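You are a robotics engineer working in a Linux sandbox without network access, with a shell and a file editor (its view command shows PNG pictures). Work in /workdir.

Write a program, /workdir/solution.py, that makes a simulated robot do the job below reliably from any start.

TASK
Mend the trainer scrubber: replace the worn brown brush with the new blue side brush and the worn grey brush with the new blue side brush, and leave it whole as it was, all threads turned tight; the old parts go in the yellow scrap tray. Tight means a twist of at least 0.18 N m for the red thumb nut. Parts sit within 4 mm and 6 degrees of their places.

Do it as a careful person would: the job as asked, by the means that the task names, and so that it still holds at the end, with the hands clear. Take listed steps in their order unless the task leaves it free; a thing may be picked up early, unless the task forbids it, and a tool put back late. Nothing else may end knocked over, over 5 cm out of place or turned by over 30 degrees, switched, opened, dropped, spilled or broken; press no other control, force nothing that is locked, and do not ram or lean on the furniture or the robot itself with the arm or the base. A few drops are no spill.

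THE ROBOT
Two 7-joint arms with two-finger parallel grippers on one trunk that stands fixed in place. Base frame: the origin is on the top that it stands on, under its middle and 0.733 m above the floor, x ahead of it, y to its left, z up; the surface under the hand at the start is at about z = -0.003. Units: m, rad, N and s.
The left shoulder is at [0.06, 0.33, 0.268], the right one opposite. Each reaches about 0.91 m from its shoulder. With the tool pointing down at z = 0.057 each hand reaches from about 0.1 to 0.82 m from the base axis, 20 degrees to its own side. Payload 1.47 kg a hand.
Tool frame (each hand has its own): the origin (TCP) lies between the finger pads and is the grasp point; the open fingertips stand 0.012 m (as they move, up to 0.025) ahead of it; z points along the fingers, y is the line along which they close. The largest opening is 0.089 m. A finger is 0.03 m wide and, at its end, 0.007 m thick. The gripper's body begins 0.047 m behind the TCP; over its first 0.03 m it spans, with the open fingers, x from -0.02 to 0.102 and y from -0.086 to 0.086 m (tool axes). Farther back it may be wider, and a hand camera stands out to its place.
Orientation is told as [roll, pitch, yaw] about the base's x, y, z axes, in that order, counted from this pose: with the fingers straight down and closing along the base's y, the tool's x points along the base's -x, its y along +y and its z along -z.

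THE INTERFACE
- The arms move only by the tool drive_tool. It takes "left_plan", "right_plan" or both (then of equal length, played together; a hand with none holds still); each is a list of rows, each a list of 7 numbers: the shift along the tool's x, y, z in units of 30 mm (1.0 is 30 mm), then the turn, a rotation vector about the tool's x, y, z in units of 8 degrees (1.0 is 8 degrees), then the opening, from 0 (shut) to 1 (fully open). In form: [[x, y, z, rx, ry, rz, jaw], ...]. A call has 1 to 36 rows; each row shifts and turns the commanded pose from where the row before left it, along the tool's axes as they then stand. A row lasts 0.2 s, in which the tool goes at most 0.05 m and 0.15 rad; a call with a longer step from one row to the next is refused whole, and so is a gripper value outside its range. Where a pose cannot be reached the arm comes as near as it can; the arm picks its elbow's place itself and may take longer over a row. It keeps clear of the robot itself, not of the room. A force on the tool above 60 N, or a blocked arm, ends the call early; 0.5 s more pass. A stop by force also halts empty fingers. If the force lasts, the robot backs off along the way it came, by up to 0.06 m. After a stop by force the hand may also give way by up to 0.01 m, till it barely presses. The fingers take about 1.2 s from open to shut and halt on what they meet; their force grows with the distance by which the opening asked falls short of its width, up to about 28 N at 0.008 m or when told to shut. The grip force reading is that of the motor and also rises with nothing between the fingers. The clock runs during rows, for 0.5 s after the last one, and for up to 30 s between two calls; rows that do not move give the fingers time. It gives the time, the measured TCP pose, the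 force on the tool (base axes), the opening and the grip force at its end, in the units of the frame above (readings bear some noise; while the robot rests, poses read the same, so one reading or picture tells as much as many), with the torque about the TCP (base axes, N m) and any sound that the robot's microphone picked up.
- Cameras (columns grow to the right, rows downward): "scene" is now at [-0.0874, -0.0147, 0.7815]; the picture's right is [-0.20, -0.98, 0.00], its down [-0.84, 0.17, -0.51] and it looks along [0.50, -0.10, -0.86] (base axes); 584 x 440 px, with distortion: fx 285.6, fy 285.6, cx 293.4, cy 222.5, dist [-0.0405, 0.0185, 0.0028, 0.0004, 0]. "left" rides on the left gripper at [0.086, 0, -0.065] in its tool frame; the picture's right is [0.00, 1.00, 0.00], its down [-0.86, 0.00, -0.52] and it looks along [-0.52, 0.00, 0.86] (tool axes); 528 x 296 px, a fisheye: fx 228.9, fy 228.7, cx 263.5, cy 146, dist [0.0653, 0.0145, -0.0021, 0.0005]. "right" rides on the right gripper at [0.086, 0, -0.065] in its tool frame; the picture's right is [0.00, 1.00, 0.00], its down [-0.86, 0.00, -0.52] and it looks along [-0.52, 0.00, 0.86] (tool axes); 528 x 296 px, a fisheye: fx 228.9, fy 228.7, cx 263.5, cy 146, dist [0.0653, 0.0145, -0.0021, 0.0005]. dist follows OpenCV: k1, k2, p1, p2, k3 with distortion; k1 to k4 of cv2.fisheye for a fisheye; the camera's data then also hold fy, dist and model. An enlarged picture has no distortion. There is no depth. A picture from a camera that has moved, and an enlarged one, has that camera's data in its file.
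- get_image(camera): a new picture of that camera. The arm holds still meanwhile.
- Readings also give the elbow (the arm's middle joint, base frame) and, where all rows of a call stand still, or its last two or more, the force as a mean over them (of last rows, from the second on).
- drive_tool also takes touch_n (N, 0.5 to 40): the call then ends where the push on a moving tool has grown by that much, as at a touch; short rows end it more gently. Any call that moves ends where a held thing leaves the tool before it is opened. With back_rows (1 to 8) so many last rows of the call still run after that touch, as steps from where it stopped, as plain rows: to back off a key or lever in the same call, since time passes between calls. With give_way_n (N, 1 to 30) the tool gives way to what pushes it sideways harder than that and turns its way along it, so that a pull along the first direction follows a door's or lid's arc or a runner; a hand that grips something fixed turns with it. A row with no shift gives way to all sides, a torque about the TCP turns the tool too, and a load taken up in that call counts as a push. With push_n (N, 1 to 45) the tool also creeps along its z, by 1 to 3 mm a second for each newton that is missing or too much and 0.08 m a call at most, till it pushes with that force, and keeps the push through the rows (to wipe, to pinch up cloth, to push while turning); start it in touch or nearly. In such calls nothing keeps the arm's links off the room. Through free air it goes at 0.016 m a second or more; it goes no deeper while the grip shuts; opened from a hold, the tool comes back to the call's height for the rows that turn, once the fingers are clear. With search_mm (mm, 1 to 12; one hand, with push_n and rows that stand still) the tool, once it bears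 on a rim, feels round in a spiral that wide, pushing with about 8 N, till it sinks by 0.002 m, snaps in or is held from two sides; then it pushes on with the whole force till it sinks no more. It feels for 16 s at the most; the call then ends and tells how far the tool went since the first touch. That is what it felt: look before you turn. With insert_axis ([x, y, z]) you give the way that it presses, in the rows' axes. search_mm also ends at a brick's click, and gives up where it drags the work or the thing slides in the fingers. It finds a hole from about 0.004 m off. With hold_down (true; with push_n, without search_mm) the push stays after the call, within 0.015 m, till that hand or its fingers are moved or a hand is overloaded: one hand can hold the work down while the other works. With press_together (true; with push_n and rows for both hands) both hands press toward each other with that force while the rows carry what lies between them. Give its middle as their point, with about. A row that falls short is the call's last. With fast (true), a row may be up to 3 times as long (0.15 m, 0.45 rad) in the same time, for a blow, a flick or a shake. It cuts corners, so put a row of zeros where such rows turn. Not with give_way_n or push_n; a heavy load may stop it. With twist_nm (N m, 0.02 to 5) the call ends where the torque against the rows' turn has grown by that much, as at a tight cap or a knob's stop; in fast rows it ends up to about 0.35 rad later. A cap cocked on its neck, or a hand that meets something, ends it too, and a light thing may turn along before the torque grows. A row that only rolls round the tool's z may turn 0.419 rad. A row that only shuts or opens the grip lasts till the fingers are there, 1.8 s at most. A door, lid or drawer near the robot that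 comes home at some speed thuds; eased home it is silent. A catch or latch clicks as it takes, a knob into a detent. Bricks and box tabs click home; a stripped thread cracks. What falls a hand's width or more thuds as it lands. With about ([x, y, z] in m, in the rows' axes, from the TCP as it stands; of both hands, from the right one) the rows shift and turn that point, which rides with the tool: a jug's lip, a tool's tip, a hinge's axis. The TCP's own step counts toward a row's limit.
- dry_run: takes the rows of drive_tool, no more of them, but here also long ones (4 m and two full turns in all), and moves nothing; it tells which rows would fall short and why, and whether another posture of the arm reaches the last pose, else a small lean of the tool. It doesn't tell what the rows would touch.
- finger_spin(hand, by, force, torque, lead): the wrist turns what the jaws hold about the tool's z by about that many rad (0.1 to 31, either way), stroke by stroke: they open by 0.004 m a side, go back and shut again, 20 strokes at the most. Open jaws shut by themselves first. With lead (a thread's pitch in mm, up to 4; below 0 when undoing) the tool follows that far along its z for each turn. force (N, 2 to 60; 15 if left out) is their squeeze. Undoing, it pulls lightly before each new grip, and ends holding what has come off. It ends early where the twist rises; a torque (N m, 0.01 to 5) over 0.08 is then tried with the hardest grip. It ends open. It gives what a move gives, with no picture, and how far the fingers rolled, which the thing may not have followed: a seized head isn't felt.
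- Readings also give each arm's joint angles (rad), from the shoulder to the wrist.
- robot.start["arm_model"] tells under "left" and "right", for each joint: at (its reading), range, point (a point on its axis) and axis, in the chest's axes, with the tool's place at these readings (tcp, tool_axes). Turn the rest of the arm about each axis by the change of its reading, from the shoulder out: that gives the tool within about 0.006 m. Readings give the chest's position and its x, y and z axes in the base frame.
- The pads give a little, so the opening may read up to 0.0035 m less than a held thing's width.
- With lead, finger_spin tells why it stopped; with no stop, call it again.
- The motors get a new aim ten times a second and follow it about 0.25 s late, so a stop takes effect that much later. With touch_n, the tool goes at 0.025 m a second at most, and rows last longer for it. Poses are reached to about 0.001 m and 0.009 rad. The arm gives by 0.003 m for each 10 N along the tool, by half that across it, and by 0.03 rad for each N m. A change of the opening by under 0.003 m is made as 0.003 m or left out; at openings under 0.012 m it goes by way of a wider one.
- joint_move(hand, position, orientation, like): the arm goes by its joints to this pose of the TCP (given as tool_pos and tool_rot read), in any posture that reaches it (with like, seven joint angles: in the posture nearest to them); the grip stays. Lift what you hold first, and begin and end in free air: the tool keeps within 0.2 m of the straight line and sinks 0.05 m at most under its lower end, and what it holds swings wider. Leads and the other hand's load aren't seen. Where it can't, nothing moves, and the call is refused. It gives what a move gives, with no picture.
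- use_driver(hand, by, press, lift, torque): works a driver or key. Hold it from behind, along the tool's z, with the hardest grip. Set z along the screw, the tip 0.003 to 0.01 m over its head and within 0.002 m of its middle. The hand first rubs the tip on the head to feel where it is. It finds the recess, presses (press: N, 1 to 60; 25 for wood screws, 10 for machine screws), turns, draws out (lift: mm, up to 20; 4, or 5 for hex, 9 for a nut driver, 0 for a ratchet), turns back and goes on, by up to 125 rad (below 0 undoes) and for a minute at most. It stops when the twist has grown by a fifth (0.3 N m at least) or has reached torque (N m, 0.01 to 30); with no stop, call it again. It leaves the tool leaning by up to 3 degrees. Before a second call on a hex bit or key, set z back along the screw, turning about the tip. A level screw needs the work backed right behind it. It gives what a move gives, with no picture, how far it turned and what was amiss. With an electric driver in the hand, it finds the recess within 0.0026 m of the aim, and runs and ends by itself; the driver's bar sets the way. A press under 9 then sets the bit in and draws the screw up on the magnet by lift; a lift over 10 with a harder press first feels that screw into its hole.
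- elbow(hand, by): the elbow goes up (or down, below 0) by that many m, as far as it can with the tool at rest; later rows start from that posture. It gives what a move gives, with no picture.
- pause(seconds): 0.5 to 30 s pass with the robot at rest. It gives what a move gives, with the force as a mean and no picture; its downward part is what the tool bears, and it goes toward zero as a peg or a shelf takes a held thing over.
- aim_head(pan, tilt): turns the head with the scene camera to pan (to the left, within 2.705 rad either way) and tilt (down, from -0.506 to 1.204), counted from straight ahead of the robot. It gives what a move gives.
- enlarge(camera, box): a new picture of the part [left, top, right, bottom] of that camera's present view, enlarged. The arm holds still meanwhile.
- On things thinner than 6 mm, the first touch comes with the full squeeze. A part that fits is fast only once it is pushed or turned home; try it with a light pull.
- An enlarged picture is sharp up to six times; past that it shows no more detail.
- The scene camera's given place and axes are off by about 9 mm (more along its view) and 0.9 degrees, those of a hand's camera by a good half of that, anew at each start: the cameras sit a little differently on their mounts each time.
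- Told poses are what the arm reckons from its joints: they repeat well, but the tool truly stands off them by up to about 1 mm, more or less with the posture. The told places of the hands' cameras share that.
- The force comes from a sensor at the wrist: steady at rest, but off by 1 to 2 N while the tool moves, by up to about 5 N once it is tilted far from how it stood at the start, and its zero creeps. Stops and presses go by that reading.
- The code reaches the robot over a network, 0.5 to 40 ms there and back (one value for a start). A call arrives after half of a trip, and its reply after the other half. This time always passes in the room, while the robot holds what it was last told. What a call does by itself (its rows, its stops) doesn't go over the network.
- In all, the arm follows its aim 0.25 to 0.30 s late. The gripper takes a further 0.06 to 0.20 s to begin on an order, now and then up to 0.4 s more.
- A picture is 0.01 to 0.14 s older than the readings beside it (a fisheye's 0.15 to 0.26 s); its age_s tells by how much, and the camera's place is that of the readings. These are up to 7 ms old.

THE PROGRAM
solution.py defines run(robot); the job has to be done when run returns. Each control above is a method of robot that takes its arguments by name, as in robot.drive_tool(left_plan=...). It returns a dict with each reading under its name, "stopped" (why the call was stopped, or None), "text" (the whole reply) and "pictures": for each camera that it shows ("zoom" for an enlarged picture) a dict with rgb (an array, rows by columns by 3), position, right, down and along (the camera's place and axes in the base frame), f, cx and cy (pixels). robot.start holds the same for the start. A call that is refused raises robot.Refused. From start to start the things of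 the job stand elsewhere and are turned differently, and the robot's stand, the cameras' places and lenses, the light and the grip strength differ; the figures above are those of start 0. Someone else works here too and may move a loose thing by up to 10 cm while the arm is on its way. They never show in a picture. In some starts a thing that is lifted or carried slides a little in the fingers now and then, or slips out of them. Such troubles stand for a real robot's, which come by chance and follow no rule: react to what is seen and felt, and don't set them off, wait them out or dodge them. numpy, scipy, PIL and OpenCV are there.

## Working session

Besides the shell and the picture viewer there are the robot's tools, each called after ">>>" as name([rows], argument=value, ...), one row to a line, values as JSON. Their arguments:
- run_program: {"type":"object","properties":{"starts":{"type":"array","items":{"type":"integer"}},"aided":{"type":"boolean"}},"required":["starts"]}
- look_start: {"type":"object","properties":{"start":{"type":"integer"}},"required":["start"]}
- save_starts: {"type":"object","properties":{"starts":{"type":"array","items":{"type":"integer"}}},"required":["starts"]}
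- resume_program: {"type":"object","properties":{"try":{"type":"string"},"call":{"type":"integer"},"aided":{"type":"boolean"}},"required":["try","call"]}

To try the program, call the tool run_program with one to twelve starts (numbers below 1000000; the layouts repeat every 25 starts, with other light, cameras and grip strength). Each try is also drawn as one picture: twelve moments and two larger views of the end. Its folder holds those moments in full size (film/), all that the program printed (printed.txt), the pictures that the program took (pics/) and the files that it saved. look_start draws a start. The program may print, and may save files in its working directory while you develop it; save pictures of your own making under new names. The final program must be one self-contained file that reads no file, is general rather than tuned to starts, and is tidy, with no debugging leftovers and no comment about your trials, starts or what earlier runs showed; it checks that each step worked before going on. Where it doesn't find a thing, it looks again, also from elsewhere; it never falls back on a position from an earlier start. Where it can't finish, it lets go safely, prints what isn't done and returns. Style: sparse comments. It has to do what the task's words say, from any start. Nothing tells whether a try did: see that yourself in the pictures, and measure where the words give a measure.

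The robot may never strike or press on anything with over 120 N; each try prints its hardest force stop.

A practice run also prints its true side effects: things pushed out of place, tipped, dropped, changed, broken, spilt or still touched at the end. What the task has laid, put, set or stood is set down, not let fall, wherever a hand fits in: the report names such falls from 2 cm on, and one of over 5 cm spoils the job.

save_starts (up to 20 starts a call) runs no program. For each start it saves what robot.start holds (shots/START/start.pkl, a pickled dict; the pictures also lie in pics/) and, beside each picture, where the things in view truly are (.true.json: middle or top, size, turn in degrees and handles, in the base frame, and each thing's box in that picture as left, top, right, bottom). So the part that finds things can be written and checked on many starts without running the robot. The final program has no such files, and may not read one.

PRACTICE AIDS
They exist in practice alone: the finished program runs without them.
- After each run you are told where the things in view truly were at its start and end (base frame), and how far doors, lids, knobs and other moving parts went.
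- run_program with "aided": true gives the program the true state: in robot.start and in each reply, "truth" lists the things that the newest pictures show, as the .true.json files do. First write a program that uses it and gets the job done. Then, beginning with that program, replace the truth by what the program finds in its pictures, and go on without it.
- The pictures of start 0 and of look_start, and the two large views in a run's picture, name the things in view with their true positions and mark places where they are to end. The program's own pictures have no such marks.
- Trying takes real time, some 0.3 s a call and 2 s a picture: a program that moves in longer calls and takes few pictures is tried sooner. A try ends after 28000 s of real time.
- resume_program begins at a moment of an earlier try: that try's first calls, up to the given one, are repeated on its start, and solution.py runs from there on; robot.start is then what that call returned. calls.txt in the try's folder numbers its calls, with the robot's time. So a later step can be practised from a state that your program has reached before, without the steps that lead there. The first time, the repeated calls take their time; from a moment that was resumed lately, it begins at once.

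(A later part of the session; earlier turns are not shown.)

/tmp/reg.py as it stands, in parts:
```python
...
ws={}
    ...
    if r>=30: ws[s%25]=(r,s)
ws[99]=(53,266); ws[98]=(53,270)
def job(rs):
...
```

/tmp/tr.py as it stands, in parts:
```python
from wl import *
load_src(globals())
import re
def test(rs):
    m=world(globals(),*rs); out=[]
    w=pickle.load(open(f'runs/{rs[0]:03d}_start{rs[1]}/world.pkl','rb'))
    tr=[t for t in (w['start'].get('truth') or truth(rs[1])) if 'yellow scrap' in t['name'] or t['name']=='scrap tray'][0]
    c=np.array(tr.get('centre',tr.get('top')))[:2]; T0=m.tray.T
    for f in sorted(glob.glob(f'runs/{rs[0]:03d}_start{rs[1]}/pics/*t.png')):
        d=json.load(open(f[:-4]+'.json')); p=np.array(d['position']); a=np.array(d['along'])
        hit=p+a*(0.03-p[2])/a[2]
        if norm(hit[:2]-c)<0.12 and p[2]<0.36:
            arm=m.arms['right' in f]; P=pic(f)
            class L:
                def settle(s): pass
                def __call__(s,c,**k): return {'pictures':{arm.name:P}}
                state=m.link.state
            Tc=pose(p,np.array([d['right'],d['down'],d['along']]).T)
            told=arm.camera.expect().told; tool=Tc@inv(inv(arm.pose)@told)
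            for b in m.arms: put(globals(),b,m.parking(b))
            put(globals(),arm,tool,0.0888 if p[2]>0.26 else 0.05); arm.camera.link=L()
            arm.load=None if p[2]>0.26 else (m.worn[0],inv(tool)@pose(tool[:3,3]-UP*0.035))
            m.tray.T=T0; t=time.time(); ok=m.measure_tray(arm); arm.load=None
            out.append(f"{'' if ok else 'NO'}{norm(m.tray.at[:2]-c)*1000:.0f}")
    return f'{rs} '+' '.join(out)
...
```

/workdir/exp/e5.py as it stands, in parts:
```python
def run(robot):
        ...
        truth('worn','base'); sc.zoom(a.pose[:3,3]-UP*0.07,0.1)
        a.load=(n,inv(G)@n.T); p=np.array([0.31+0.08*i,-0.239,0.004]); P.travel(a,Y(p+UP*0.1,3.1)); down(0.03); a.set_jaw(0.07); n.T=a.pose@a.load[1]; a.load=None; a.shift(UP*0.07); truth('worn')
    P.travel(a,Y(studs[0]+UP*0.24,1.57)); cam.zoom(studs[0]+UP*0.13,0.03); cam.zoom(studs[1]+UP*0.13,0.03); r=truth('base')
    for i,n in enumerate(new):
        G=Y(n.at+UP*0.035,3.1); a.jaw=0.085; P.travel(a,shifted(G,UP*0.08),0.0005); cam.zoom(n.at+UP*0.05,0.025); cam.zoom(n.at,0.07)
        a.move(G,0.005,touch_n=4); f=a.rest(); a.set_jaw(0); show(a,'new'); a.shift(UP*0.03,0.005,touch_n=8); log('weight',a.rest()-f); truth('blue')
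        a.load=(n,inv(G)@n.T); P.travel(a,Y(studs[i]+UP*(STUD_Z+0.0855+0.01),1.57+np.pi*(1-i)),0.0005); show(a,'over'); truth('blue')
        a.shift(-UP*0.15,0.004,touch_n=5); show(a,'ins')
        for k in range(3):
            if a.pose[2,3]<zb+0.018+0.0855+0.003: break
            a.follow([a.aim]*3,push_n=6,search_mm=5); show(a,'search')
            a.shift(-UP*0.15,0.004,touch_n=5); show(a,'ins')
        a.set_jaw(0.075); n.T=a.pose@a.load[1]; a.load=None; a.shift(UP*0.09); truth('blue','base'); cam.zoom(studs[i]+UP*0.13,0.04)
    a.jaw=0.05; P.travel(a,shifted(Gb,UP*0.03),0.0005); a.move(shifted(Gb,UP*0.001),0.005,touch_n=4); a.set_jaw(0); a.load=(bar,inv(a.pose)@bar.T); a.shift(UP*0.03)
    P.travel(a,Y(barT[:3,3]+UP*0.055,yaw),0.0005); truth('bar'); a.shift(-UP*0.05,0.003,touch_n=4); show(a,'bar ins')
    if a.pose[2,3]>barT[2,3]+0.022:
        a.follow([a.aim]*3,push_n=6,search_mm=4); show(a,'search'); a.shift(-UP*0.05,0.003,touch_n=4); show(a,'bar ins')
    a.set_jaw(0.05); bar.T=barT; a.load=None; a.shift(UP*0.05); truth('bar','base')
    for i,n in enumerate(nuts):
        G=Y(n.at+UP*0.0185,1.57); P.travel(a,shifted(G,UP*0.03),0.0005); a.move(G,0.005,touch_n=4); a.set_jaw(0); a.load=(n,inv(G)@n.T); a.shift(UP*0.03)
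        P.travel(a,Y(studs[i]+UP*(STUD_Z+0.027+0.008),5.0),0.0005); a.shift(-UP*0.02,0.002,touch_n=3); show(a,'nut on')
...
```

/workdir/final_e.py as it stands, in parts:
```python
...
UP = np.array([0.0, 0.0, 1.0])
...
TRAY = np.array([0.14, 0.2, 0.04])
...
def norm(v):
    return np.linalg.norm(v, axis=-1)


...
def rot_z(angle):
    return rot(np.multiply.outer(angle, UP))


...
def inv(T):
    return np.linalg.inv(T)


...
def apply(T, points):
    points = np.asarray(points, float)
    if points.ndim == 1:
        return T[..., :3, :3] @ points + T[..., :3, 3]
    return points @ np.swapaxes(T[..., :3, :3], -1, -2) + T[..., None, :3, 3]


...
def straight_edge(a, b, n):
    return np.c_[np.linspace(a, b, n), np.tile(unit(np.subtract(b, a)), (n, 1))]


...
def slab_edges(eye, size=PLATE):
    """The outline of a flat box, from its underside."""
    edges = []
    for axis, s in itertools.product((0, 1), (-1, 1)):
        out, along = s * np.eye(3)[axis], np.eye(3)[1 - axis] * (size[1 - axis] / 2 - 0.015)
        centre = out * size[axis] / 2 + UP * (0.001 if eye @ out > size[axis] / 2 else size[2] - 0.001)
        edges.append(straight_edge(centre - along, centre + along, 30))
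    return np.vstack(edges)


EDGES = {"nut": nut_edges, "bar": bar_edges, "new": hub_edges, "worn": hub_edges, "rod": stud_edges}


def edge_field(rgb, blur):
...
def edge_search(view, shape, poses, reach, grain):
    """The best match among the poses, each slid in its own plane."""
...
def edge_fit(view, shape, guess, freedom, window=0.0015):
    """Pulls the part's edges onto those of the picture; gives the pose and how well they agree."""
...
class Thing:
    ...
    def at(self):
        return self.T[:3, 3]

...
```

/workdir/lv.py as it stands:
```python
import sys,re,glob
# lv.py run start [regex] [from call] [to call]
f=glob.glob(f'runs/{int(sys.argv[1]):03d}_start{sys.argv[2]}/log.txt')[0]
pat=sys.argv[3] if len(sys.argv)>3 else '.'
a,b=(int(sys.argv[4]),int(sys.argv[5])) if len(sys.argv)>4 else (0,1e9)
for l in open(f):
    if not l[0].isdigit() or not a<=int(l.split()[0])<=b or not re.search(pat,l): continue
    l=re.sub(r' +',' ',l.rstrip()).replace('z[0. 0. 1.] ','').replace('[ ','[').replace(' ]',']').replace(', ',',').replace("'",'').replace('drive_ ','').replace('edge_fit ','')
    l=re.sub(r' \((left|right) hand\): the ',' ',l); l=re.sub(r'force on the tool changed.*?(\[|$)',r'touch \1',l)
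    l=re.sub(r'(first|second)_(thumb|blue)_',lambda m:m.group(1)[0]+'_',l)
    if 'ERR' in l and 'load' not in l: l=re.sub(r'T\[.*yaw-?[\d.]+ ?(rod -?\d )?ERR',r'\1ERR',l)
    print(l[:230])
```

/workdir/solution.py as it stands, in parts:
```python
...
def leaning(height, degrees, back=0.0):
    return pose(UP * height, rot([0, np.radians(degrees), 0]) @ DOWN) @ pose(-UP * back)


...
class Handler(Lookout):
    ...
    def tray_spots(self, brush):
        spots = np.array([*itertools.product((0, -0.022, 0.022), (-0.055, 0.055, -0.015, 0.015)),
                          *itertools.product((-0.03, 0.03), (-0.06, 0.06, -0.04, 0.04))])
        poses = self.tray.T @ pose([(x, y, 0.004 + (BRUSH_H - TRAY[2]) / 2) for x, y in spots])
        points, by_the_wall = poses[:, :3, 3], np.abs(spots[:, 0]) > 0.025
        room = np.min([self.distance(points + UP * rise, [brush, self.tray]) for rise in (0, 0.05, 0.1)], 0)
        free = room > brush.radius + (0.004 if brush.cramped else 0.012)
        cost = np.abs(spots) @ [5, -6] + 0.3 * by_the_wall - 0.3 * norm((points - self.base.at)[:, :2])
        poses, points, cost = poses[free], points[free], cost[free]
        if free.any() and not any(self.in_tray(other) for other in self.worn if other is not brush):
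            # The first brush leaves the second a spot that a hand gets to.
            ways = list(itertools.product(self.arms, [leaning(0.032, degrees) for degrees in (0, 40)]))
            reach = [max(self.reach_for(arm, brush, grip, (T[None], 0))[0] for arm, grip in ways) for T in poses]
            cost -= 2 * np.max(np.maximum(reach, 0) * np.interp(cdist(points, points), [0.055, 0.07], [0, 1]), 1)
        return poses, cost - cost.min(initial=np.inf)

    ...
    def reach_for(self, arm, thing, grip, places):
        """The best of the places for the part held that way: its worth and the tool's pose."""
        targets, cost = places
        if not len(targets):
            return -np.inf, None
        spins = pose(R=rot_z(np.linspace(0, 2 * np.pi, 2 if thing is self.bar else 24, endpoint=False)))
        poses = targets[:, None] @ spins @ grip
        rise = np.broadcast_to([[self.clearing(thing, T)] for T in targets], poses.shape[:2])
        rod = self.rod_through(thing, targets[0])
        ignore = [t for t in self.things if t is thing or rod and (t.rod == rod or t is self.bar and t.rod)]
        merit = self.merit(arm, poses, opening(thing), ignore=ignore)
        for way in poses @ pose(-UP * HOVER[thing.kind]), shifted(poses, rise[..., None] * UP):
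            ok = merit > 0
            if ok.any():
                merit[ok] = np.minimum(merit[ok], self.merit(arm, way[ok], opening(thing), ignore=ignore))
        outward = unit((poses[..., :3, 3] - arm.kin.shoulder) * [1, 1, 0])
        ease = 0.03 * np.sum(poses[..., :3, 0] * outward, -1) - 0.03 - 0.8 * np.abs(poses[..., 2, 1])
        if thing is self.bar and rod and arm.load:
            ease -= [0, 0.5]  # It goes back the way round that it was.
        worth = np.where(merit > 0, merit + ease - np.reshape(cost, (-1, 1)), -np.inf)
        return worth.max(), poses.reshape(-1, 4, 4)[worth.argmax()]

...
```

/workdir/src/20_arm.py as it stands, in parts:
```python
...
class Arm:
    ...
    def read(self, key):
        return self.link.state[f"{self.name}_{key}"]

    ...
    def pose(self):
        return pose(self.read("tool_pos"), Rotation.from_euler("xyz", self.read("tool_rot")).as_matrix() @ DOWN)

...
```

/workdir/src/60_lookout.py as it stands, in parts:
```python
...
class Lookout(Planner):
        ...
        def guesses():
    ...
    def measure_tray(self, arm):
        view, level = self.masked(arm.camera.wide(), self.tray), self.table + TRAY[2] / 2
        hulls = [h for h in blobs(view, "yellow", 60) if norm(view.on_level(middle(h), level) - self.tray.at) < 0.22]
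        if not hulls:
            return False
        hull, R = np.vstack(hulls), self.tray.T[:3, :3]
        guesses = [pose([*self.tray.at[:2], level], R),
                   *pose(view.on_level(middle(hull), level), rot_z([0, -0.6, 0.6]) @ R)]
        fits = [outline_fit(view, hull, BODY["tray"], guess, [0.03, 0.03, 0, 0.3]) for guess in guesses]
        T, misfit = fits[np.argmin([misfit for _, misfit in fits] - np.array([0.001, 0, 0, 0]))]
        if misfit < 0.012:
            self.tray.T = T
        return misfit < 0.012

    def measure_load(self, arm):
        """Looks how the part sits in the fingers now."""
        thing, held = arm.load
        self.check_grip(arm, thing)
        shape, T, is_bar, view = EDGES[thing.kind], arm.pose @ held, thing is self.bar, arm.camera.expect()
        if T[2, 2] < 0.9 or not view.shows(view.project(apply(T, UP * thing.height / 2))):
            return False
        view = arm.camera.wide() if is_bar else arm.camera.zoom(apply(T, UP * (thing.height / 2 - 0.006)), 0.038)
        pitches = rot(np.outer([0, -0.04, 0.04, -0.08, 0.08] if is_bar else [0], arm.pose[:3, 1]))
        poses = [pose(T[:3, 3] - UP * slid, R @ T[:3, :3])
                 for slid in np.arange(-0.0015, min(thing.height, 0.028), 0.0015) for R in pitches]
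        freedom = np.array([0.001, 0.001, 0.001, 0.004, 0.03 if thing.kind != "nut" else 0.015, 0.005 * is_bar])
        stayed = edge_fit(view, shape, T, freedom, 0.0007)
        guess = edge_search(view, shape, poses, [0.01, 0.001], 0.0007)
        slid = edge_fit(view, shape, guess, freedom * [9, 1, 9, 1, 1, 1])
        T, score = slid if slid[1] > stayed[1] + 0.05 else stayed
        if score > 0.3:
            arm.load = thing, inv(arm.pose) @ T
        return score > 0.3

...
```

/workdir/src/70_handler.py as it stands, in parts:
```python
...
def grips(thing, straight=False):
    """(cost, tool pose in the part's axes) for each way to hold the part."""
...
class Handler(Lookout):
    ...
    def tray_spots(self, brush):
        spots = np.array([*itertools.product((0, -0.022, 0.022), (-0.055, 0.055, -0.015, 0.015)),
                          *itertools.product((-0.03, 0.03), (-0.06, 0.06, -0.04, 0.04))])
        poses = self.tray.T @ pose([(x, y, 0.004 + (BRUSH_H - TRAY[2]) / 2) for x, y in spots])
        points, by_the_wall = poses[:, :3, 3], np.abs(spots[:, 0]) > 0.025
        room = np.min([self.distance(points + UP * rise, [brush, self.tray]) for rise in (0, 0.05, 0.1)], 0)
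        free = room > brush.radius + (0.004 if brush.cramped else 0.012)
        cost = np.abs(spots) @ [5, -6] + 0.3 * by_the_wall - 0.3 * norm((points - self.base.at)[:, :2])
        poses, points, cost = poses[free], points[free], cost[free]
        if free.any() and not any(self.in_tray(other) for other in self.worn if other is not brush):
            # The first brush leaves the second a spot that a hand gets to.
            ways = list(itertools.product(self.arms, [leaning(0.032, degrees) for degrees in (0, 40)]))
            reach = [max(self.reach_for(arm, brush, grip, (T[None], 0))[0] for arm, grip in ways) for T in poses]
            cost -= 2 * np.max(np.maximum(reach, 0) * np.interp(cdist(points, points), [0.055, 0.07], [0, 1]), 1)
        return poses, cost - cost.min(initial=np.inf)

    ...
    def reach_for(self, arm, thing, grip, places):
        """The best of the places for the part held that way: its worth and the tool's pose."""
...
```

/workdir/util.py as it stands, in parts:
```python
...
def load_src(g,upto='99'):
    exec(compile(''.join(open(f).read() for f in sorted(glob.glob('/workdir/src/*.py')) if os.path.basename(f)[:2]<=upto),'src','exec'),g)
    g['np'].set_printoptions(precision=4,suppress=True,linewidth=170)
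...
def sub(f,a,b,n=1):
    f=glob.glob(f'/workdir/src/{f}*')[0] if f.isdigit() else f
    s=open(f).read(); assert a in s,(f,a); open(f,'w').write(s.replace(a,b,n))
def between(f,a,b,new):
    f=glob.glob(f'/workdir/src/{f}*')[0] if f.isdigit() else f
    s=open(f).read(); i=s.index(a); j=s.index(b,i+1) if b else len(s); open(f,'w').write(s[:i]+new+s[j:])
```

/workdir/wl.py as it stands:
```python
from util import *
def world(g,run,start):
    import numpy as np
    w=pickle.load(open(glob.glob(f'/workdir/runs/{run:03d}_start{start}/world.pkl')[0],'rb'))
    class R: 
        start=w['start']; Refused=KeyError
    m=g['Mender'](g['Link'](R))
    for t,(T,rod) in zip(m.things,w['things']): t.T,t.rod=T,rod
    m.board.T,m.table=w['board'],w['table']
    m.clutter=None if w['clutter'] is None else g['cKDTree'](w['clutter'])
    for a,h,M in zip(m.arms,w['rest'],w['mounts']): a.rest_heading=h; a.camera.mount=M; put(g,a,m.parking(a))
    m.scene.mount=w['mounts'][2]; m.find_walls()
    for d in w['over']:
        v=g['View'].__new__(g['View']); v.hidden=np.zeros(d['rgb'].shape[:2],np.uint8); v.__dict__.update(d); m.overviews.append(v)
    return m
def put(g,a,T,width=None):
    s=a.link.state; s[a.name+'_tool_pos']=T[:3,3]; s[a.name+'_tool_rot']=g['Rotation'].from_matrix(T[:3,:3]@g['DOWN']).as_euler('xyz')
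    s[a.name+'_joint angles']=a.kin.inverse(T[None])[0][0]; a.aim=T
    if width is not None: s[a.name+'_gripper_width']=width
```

```bash
cd /workdir; cat > /tmp/e.py <<'E'
from util import *
sub('60','''        if misfit < 0.012:
            self.tray.T = T
        return misfit < 0.012
''','''        # Where something covers a part of the tray, its edges tell more than its outline.
        edged = edge_search(view, tray_edges, T @ pose(R=rot_z(np.linspace(-0.15, 0.15, 21))), 0.04, 0.002)
        edged, score = edge_fit(view, tray_edges, edged, [0.003, 0.003, 0, 0, 0, 0.02], 0.003)
        DBG.append(f'({misfit*1000:.0f} {score:.2f})')
        seen = score > 0.3 or misfit < 0.012
        if seen:
            self.tray.T = edged if score > 0.3 else T
        return seen
''')
sub('45','''        edges.append(straight_edge(centre - along, centre + along, 30))
    return np.vstack(edges)
''','''        edges.append(straight_edge(centre - along, centre + along, 30))
    return np.vstack(edges)


def tray_edges(eye):
    return slab_edges(eye + UP * TRAY[2] / 2, TRAY) - [0, 0, TRAY[2] / 2, 0, 0, 0]
''')
sub('/tmp/tr.py','import re\n','import re\nDBG=[]\n')
sub('/tmp/tr.py','*1000:.0f}")','*1000:.0f}"+(DBG.pop() if DBG else ""))')
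E
export PYTHONPATH=.:$PYTHONPATH; python /tmp/e.py; python /tmp/tr.py
```

```text
(56, 270) 1(17 0.52) 2(10 0.59) 32(14 0.39) 1(14 0.53) 24(8 0.13) 3(10 0.58) 22(8 0.12) NO18(13 0.12) NO18(13 0.10) NO18(13 0.12)
(56, 266) 2(1 0.75) 2(2 0.53)
(53, 266) 2(1 0.76) NO1(18 0.18) 1(1 0.40)
(49, 258) 1(1 0.80) 0(11 0.52) 2(5 0.45)
(49, 257) 1(1 0.77) 3(9 0.58) 2(14 0.46)
(43, 218) 0(1 0.79) 2(16 0.50) 2(8 0.48)
(40, 210) 4(11 0.49)
(35, 101) 3(0 0.80) 11(12 0.54) 2(2 0.45)
(35, 109) 3(9 0.75) 9(12 0.47) 4(2 0.35)
```

```bash
cd /workdir; cat > /tmp/e.py <<'E'
from util import *
between('60','''        # Where something covers a part of the tray''','''        DBG.append''','''        # Where something covers a part of the tray, its edges tell more than its outline.
        turned = (np.array([guesses[0], T])[:, None] @ pose(R=rot_z(np.linspace(-0.24, 0.24, 25)))).reshape(-1, 4, 4)
        fits = [edge_fit(view, tray_edges, guess, [0.003, 0.003, 0, 0, 0, 0.02], 0.003)
                for guess in (guesses[0], T, edge_search(view, tray_edges, turned, 0.04, 0.002))]
        edged, score = fits[np.argmax([score for _, score in fits] + np.array([0.1, 0.06, 0]))]
''')
sub('/tmp/tr.py','m.tray.T=T0; t=','t=')
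E
export PYTHONPATH=.:$PYTHONPATH; python /tmp/e.py; time python /tmp/tr.py
```

```text
(56, 270) 1(17 0.52) 1(10 0.56) 1(14 0.33) 1(14 0.53) 1(8 0.37) 3(10 0.58) 2(8 0.31) 2(13 0.35) 2(13 0.31) 3(13 0.45)
(56, 266) 2(1 0.75) 2(2 0.53)
(53, 266) 2(1 0.76) 3(18 0.51) 1(1 0.40)
(49, 258) 4(1 0.75) 0(11 0.52) 2(5 0.46)
(49, 257) 1(1 0.77) 1(9 0.56) 1(14 0.44)
(43, 218) 0(1 0.79) 2(16 0.50) 2(8 0.48)
(40, 210) 3(11 0.52)
(35, 101) 2(0 0.80) 1(12 0.48) 1(2 0.43)
(35, 109) 4(9 0.70) 3(12 0.42) 2(2 0.36)
real	0m54.858s
user	0m54.601s
sys	0m0.973s
```

```bash
cd /workdir; cat > /tmp/e.py <<'E'
from util import *
between('60','''        # Where something covers a part of the tray''','''    def measure_load''','''        seen = misfit < 0.012
        if misfit > 0.003:
            # Where something covers a part of the tray, its edges tell more than its outline.
            turned = np.array([guesses[0], T])[:, None] @ pose(R=rot_z(np.linspace(-0.24, 0.24, 25)))
            guesses = guesses[0], T, edge_search(view, tray_edges, turned.reshape(-1, 4, 4), 0.04, 0.002)
            fits = [edge_fit(view, tray_edges, guess, [0.003, 0.003, 0, 0, 0, 0.02], 0.003) for guess in guesses]
            edged, score = fits[np.argmax([score for _, score in fits] + np.array([0.08, 0.04, 0]))]
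            if score > 0.28:
                T, seen = edged, True
        if seen:
            self.tray.T = T
        return seen

''')
s=open('/tmp/tr.py').read()
s=s.replace("t=time.time(); ok=m.measure_tray(arm); arm.load=None\n            out","""oo=[]
            for k in range(3):
                an=np.random.rand()*6.28; m.tray.T=pose([*(c+(0.03+0.03*k)*np.array([np.cos(an),np.sin(an)])),T0[2,3]],T0[:3,:3]); ok=m.measure_tray(arm); oo.append(f"{norm(m.tray.at[:2]-c)*1000:.0f}" if ok else 'N')
            arm.load=None; out.append('/'.join(oo)); continue
            out""").replace("def test(rs):\n","def test(rs):\n    np.random.seed(1)\n")
open('/tmp/tr2.py','w').write(s)
open('/tmp/tr3.py','w').write(s.replace("load_src(globals())","exec(''.join(open(f).read() for f in sorted(glob.glob('/workdir/src_bak_054/*.py'))))"))
E
export PYTHONPATH=.:$PYTHONPATH OMP_NUM_THREADS=1; python /tmp/e.py; (python /tmp/tr.py; echo old; python /tmp/tr3.py) > /tmp/a.txt & python /tmp/tr2.py; wait; echo plain; cat /tmp/a.txt
```

```text
(56, 270) 1/1/1 6/4/N 1/1/1 1/1/1 1/24/24 3/3/3 1/22/22 1/15/N 2/N/N 1/43/N
(56, 266) 1/1/1 1/1/1
(53, 266) 1/1/1 1/N/N 1/1/1
(49, 258) 2/2/2 0/0/0 2/2/2
(49, 257) 1/1/1 4/3/3 2/2/2
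(43, 218) 1/1/1 2/2/2 2/2/2
(40, 210) 3/3/3
(35, 101) 1/1/1 11/11/11 1/1/1
(35, 109) 3/3/3 1/1/1 2/2/2
plain
(56, 270) 1 1 1 1 1 3 2 2 2 3
(56, 266) 1 1
(53, 266) 1 3 1
(49, 258) 2 0 2
(49, 257) 1 1 1
(43, 218) 1 2 2
(40, 210) 3
(35, 101) 1 1 1
(35, 109) 4 3 2
old
(56, 270) N/N/N 18/18/N N/N/N N/N/N 24/24/24 19/19/3 22/22/22 N/N/N N/N/N N/N/N
(56, 266) 1/1/1 1/1/1
(53, 266) 1/1/1 N/N/N 1/1/1
(49, 258) 2/2/2 1/1/1 2/2/2
(49, 257) 1/1/1 2/3/2 N/N/N
(43, 218) 1/1/1 N/N/N 4/4/4
(40, 210) 4/4/4
(35, 101) 1/1/1 1/1/1 1/1/1
(35, 109) 7/6/6 1/1/1 2/2/2
```

```bash
cd /workdir; python lv.py 56 266 'pick_up|fetch|stages|carry|travel|!!' 250 284 | cut -c1-200; cat > /tmp/e.py <<'E'
from wl import *
load_src(globals())
m=world(globals(),56,266)
for t,p in zip([*m.nuts,m.bar],[(0.167,0.007,0.009),(0.393,-0.248,0.009),(0.47,-0.145,0.008)]): t.T=pose(p); t.rod=0
b=m.worn[0]
t=time.time(); P,c=m.tray_spots(b); print(time.time()-t)
for T,cc in zip(P,c):
    r=[[round(float(m.reach_for(a,b,g,(T[None],0))[0]),1) for _,g in grips(b)[3:]] for a in m.arms]
    if np.max(r)>-9: print(apply(inv(m.tray.T),T[:3,3])[:2],'%.2f'%cc,r.__repr__().replace('-inf','.'))
print([[round(float(m.reach_for(a,b,g,(b.T[None],0))[0]),1) for _,g in grips(b)[3:]] for a in m.arms])
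E
PYTHONPATH=.:$PYTHONPATH python /tmp/e.py
```

```text
257 381s > fetch worn_brown_brush tray_spots
257 381s > travel left T[0.4876 -0.005 0.2467] z[0. 0. -1.] yaw91.1
257 381s > travel right T[0.51 -0.33 0.4679] z[0. 0. -1.] yaw-0.0 0.005
264 390s > pick_up worn_brown_brush left T[0. 0. 0.032] z[-0.866 0. -0.5] yaw180.0 T[0.4151 0.0124 0.1132] z[-0.598 -0.626 -0.5] yaw-133.7
264 390s > travel left T[0.4629 0.0625 0.1532] z[-0.598 -0.626 -0.5] yaw-133.7
275 414s < fetch = left
275 414s > carry left (arr(20,4,4),arr(20,)) 0.06
275 414s > travel left T[0.8378 -0.0154 0.1468] z[0.861 -0.085 -0.501] yaw-5.6
279 425s < carry = T[0.8376 -0.0151 0.0552] z[0. -0. 1.] yaw174.4
0.26777100563049316
[ 0.    -0.055] 2.00 [[., ., ., ., ., ., ., .], [., ., 0.5, 0.3, 0.7, 0.7, 0.7, 0.6]]
[-0.022 -0.055] 2.11 [[., ., 0.5, 0.2, 0.6, 0.5, 0.5, 0.4], [., ., 0.9, 0.7, 0.9, 0.8, 0.9, 0.9]]
[-0.022 -0.015] 2.35 [[., ., ., ., 0.4, 0.4, 0.5, 0.5], [., ., ., ., 0.5, 0.5, 0.5, 0.4]]
[ 0.022 -0.055] 2.10 [[., ., ., ., ., ., ., .], [., ., ., ., 0.4, ., 0.4, 0.3]]
[-0.03 -0.06] 2.43 [[., ., 0.7, 0.5, 0.7, 0.7, 0.5, 0.5], [0.5, ., 1.0, 0.7, 1.0, 1.0, 1.0, 1.0]]
[-0.03 -0.04] 2.54 [[., ., 0.6, 0.5, 0.6, 0.6, 0.6, 0.5], [., ., 0.8, 0.6, 0.8, 0.7, 0.8, 0.6]]
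[-0.03  0.04] 0.55 [[., ., ., ., ., ., 0.4, 0.4], [., ., ., ., ., ., ., .]]
[ 0.03 -0.06] 1.54 [[., ., ., ., ., ., ., .], [., ., ., ., 0.4, ., 0.4, .]]
[[1.0, 1.0, 1.0, 1.0, 0.9, 0.9, 0.6, 0.6], [1.0, 1.0, 1.0, 1.0, 1.0, 0.9, 0.8, 0.9]]
```

```bash
cd /workdir; cat > /tmp/e.py <<'E'
from util import *
between('70','''            ways = list(itertools.product(self.arms, [leaning''','''        return poses, cost - cost.min''','''            ways = list(itertools.product(self.arms, [leaning(0.032, degrees) for degrees in (0, 40, 60)]))
            reach = np.array([max(0, *(self.reach_for(arm, brush, grip, (T[None], 0))[0] for arm, grip in ways))
                              for T in poses])
            leaves = np.max(reach * np.interp(cdist(points, points), [0.056, 0.062], [0, 1]), 1)
            if (leaves * reach).any():
                poses, cost = poses[leaves > 0], (cost - 2 * leaves)[leaves > 0]
''')
sub('70','''        spins = pose(R=rot_z(np.linspace(0, 2 * np.pi, 2 if thing is self.bar else 24, endpoint=False)))
''','''        count = 2 if thing is self.bar else 72 if arm.load and len(targets) < 24 else 24
        spins = pose(R=rot_z(np.linspace(0, 2 * np.pi, count, endpoint=False)))
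''')
sub('/tmp/reg.py','ws[99]=(53,266)','ws[97]=(56,266);ws[99]=(53,266)')
E
export PYTHONPATH=.:$PYTHONPATH OMP_NUM_THREADS=1; python /tmp/e.py; python /tmp/reg.py src; cat src/*.py exp/dbg.py > solution.py; python -c "import solution"; rm -f log.txt
```

```text
(35, 101) r0.9 l0.8 l0.9 r1.0[0.    0.055] C -- l1.0[ 0.    -0.055] r1.0 l1.0 r1.0 l1.0
(35, 109) r0.9 r0.8 l0.9 l1.0[-0.    -0.055] r1.0 l1.0[-0.     0.055] C -- l1.0 r1.0 r1.0
(40, 210) r0.9 r0.8 r0.9 r-0.7[ 0.03 -0.06] l1.0 C --[0.    0.055] r0.3 r1.0 r1.0 r0.9
(43, 218) r0.9 l0.8 r0.8 r1.0[ 0.    -0.055] l1.0 l0.7[-0.022  0.055] l1.0 r1.0 r1.0 l1.0
(49, 257) l0.8 l0.8 r0.9 l1.0[0.    0.055] r1.0 r1.0[ 0.    -0.055] l1.0 r1.0 l1.0 l1.0
(49, 258) r0.9 r0.7 r0.7 r1.0[-0.    -0.055] l1.0 r1.0[0.    0.055] r1.0 r0.9 l1.0 r1.0
(53, 266) l0.8 l0.8 r0.9 l0.0[-0.022  0.015] l1.0 r0.6[-0.022 -0.055] r1.0 r1.0 l1.0 l1.0
(53, 270) r0.9 r0.8 r0.9 r0.8[-0.03 -0.06] r1.0 r0.7[ 0.03 -0.04] r1.0 r1.0 r1.0 r1.0
(56, 266) l0.8 l0.8 r0.9 l-0.2[-0.03  0.04] l1.0 r0.8[-0.022 -0.055] r1.0 r1.0 l1.0 l1.0
(56, 270) r0.9 r0.8 r0.9 r0.9[-0.03 -0.06] r1.0 r0.7[ 0.03 -0.04] r1.0 r1.0 r1.0 r1.0
```

>>> run_program(starts=[266,270], aided=true)

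```text
start 266: the program ran to its end; ended at 922 s after 604 calls; force stops 0; side effects: none; picture: runs/057_start266/film.png
truly, at the start (base frame, m): trainer scrubber base middle [0.487, 0.014, 0.086], turned 1.0 degrees; silver tie bar middle [0.487, 0.014, 0.14], turned 1.0 degrees; blue side brush middle [0.278, -0.128, 0.05], turned -127.0 degrees; blue side brush middle [0.319, 0.034, 0.062], turned -173.0 degrees; red thumb nut middle [0.415, 0.013, 0.159], turned -49.0 degrees; red thumb nut middle [0.559, 0.016, 0.157], turned 153.0 degrees; worn brown brush middle [0.415, 0.013, 0.08], turned 1.0 degrees; worn grey brush middle [0.559, 0.016, 0.08], turned 1.0 degrees; scrap tray top [0.877, 0.03, 0.004], turned -20.0 degrees; scrubber leaflet middle [0.534, 0.305, 0.133], turned 0.0 degrees
truly, at the end (base frame, m): trainer scrubber base middle [0.487, 0.014, 0.086], turned 1.0 degrees; silver tie bar middle [0.488, 0.014, 0.14], turned 1.0 degrees; blue side brush middle [0.416, 0.012, 0.08], turned -101.0 degrees; blue side brush middle [0.56, 0.015, 0.08], turned 98.0 degrees; red thumb nut middle [0.415, 0.013, 0.156], turned 101.0 degrees; red thumb nut middle [0.559, 0.016, 0.156], turned 75.0 degrees; worn brown brush middle [0.864, 0.051, 0.054], turned 90.0 degrees; worn grey brush middle [0.839, -0.014, 0.054], turned 41.0 degrees; scrap tray top [0.877, 0.03, 0.004], turned -20.0 degrees; scrubber leaflet middle [0.534, 0.305, 0.133], turned 0.0 degrees
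The scrubber is mended.

start 270: the program ran to its end; ended at 706 s after 394 calls; force stops 0; side effects: none; picture: runs/057_start270/film.png
truly, at the start (base frame, m): trainer scrubber base middle [0.403, 0.035, 0.078], turned 3.0 degrees; silver tie bar middle [0.403, 0.035, 0.132], turned 3.0 degrees; blue side brush middle [0.193, -0.04, 0.054], turned 89.0 degrees; blue side brush middle [0.187, 0.101, 0.054], turned 107.0 degrees; red thumb nut middle [0.331, 0.031, 0.149], turned -108.0 degrees; red thumb nut middle [0.475, 0.039, 0.148], turned 3.0 degrees; worn brown brush middle [0.331, 0.031, 0.072], turned 3.0 degrees; worn grey brush middle [0.475, 0.039, 0.072], turned 3.0 degrees; scrap tray top [0.789, 0.054, -0.004], turned -17.0 degrees; scrubber work board middle [0.392, 0.045, -0.002], turned 3.0 degrees
truly, at the end (base frame, m): trainer scrubber base middle [0.402, 0.035, 0.078], turned 3.0 degrees; silver tie bar middle [0.412, -0.125, -0.001], turned 4.0 degrees; blue side brush middle [0.331, 0.031, 0.072], turned 21.0 degrees; blue side brush middle [0.187, 0.101, 0.054], turned 107.0 degrees; red thumb nut middle [0.375, 0.195, 0.0], turned -50.0 degrees; red thumb nut middle [0.474, 0.2, 0.0], turned -38.0 degrees; worn brown brush middle [0.795, -0.006, 0.046], turned -82.0 degrees; worn grey brush middle [0.474, 0.039, 0.072], turned 3.0 degrees; scrap tray top [0.789, 0.054, -0.004], turned -17.0 degrees
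Stopped: no hand gets at the worn grey brush. Not done: put the worn grey brush in the tray; fit the second blue brush; put the tie bar back; screw the first thumb nut on tight; screw the second thumb nut on tight.
```

```bash
cd /workdir; grep -c -E 'LEANT|hardest' runs/057_start266/log.txt;  python lv.py 57 266 '!!' | grep -v WALLGAP | cut -c1-160 | head; python lv.py 57 270 'ERR tray|!!|let_go|carry|stages' 0 350 | cut -c1-200 | head -30; cat > /tmp/e.py <<'E'
from wl import *
load_src(globals())
m=world(globals(),57,270)
for t,p in zip([*m.nuts,m.bar],[(0.375,0.195,0.0),(0.474,0.2,0.0),(0.412,-0.125,0.0)]): t.T=pose(p); t.rod=0
b=m.worn[0]
def show(b):
  P,c=m.tray_spots(b)
  for T,cc in zip(P,c):
    r=[[round(float(m.reach_for(a,b,g,(T[None],0))[0]),1) for _,g in grips(b)] for a in m.arms]
    print(apply(inv(m.tray.T),T[:3,3])[:2],'%.2f'%cc,r.__repr__().replace('-inf','.').replace(' ',''))
show(b); b.T=pose([0.795,-0.006,0.046]); b.rod=0; print(apply(inv(m.tray.T),b.at)); m.worn[1].cramped=True; show(m.worn[1])
E
PYTHONPATH=.:$PYTHONPATH python /tmp/e.py
```

```text
0
99 127s < measure = True rod 0 ERR tray [-0.7 -0.1 -0.9] yaw 0.1 tilt 0/0.0
155 221s > carry right (arr(24,4,4),arr(24,)) 0.03
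158 232s < carry = T[0.3736 0.1932 -0.0004] yaw-117.0
165 239s > let_go right T[0.3736 0.1932 -0.0004] yaw-117.0
222 331s > carry right (arr(24,4,4),arr(24,)) 0.03
225 342s < carry = T[0.4735 0.1984 -0.0004] yaw-117.0
232 349s > let_go right T[0.4735 0.1984 -0.0004] yaw-117.0
253 374s > carry right (arr(24,4,4),arr(24,)) 0.03
256 382s < carry = T[0.4099 -0.1255 -0.0014] z[-0. 0. 1.] yaw3.1
263 389s > let_go right T[0.4099 -0.1255 -0.0014] z[-0. 0. 1.] yaw3.1
284 423s > carry left (arr(3,4,4),[0. 0.3079 0.4267]) 0.06
287 433s < carry = T[0.7933 -0.0052 0.0456] z[0. -0. 1.] yaw143.1
295 441s > let_go left T[0.7933 -0.0052 0.0456] z[0. -0. 1.] yaw143.1
314 466s !! pick_up the first blue brush is not in the fingers as it should be
314 466s !! fetch the first blue brush is not in the fingers as it should be
314 466s !! put_on the first blue brush is not in the fingers as it should be
[ 0.022 -0.055] 0.00 [[.,.,.,0.9,0.5,0.6,0.5,0.5,.,0.4,.],[.,.,.,0.6,0.5,0.7,0.6,0.7,0.7,0.8,0.8]]
[ 0.03 -0.06] 0.31 [[.,.,.,0.9,0.5,0.7,0.6,0.5,.,0.4,0.3],[.,.,.,0.7,0.6,0.7,0.7,0.7,0.7,0.8,0.8]]
[ 0.03 -0.04] 0.43 [[.,.,.,0.8,0.3,0.6,0.5,0.5,.,0.4,.],[.,.,.,0.4,0.3,0.5,0.5,0.5,0.3,0.5,0.5]]
[ 0.0238 -0.0553  0.0349]
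[-0.03 -0.06] 0.00 [[.,0.4,0.4,0.4,0.4,0.5,0.4,0.5,0.4,0.5,0.4,.,.,0.5,0.4],[.,0.5,.,0.4,0.4,0.4,0.4,0.4,0.4,0.4,0.4,.,.,0.5,.]]
```

```bash
cd /workdir; python lv.py 57 270 . 305 316 | cut -c1-220; cat > /tmp/e.py <<'E'
from util import *
sub('70','itertools.product((-0.03, 0.03), (-0.06, 0.06, -0.04, 0.04))','itertools.product((-0.034, 0.034), (-0.062, 0.062, -0.04, 0.04))')
sub('70','[0.056, 0.062]','[0.056, 0.068]')
sub('/tmp/reg.py','ws[97]=','ws[96]=(56,270);ws[97]=')
E
export PYTHONPATH=.:$PYTHONPATH OMP_NUM_THREADS=1; python /tmp/e.py; python /tmp/reg.py src | tail -8;
```

```text
305 456s < scrubber_edges = (T[0.4012 0.0343 0.0031] yaw3.0,0.6609)
306 456s < stud_edges = (T[0.3291 0.0302 0.0776] yaw3.0,0.5745)
307 456s < stud_edges = (T[0.4735 0.0378 0.0776] yaw3.0,0.5834)
307 456s < inspect = View ERR base [-0.7 -1. -0.4] yaw -0.0 tilt 0/0.0
307 456s > pick_up f_brush right T[0. 0. 0.037] z[0. 0. -1.] yaw180.0 T[0.1926 -0.0406 0.0913] z[0.002 0.004 -1.] yaw67.0
307 456s > travel right T[0.1924 -0.0409 0.1713] z[0.002 0.004 -1.] yaw67.0
309 460s . elbow r {hand: right,by: 0.02914812778526164} [0.1929,-0.0409,0.1704] F [-0.7,-0.7,0.1] T [0.1,-0.09,0.01] w 0.0841 j [0.358,-0.201]
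309 460s > measure right f_brush
311 461s < hub_edges = (T[0.1925 -0.0401 0.0547] z[-0.004 -0.009 1.] yaw-8.0,0.7328)
311 461s < measure = True rod 0 ERR new [-0.5 -0.1 0.7] yaw -97.0 tilt 0/0.5
313 464s . r {touch_n: 4} [0.192,-0.041,0.0914] F [-0.7,-0.4,0.1] T [0.05,-0.09,0.0] w 0.0841 j [0.424,-0.168]
314 466s !! pick_up the first blue brush is not in the fingers as it should be
314 466s !! fetch the first blue brush is not in the fingers as it should be
314 466s !! put_on the first blue brush is not in the fingers as it should be
314 466s > recover
316 469s > back_out right
(49, 257) l0.8 l0.8 r0.9 l1.0[0.    0.055] r1.0 r1.0[ 0.    -0.055] l1.0 r1.0 l1.0 l1.0
(49, 258) r0.9 r0.7 r0.7 r1.0[-0.    -0.055] l1.0 r1.0[0.    0.055] r1.0 r0.9 l1.0 r1.0
(53, 266) l0.8 l0.8 r0.9 l0.0[-0.022  0.015] l1.0 r0.6[-0.022 -0.055] r1.0 r1.0 l1.0 l1.0
(53, 270) r0.9 r0.8 r0.9 r1.0[-0.034 -0.062] r1.0 r0.7[ 0.034 -0.062] r1.0 r1.0 r1.0 r1.0
(56, 266) l0.8 l0.8 r0.9 r-0.1[ 0.034 -0.062] l1.0 r0.5[-0.034 -0.062] r1.0 r1.0 l1.0 l1.0
(56, 270) r0.9 r0.8 r0.9 r1.0[-0.034 -0.062] r1.0 r0.7[ 0.034 -0.062] r1.0 r1.0 r1.0 r1.0
(57, 266) l0.8 l0.8 r0.9 l-0.0[ 0.022 -0.015] l1.0 r0.7[0.022 0.055] r1.0 r1.0 l1.0 l1.0
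(57, 270) r0.9 r0.8 r0.9 l0.8[ 0.034 -0.062] r1.0 r0.7[-0.034 -0.062] r1.0 r1.0 r1.0 r1.0
```

```bash
cd /workdir; cat src/*.py > solution.py; python lint.py; grep -nE 'DBG|truth|open\(|pickle' solution.py; awk 'length>120' solution.py | cut -c1-140; cp solution.py final_f.py
```

```text
unused local bar_edges {'eye'}
unused def run
undefined set()
```

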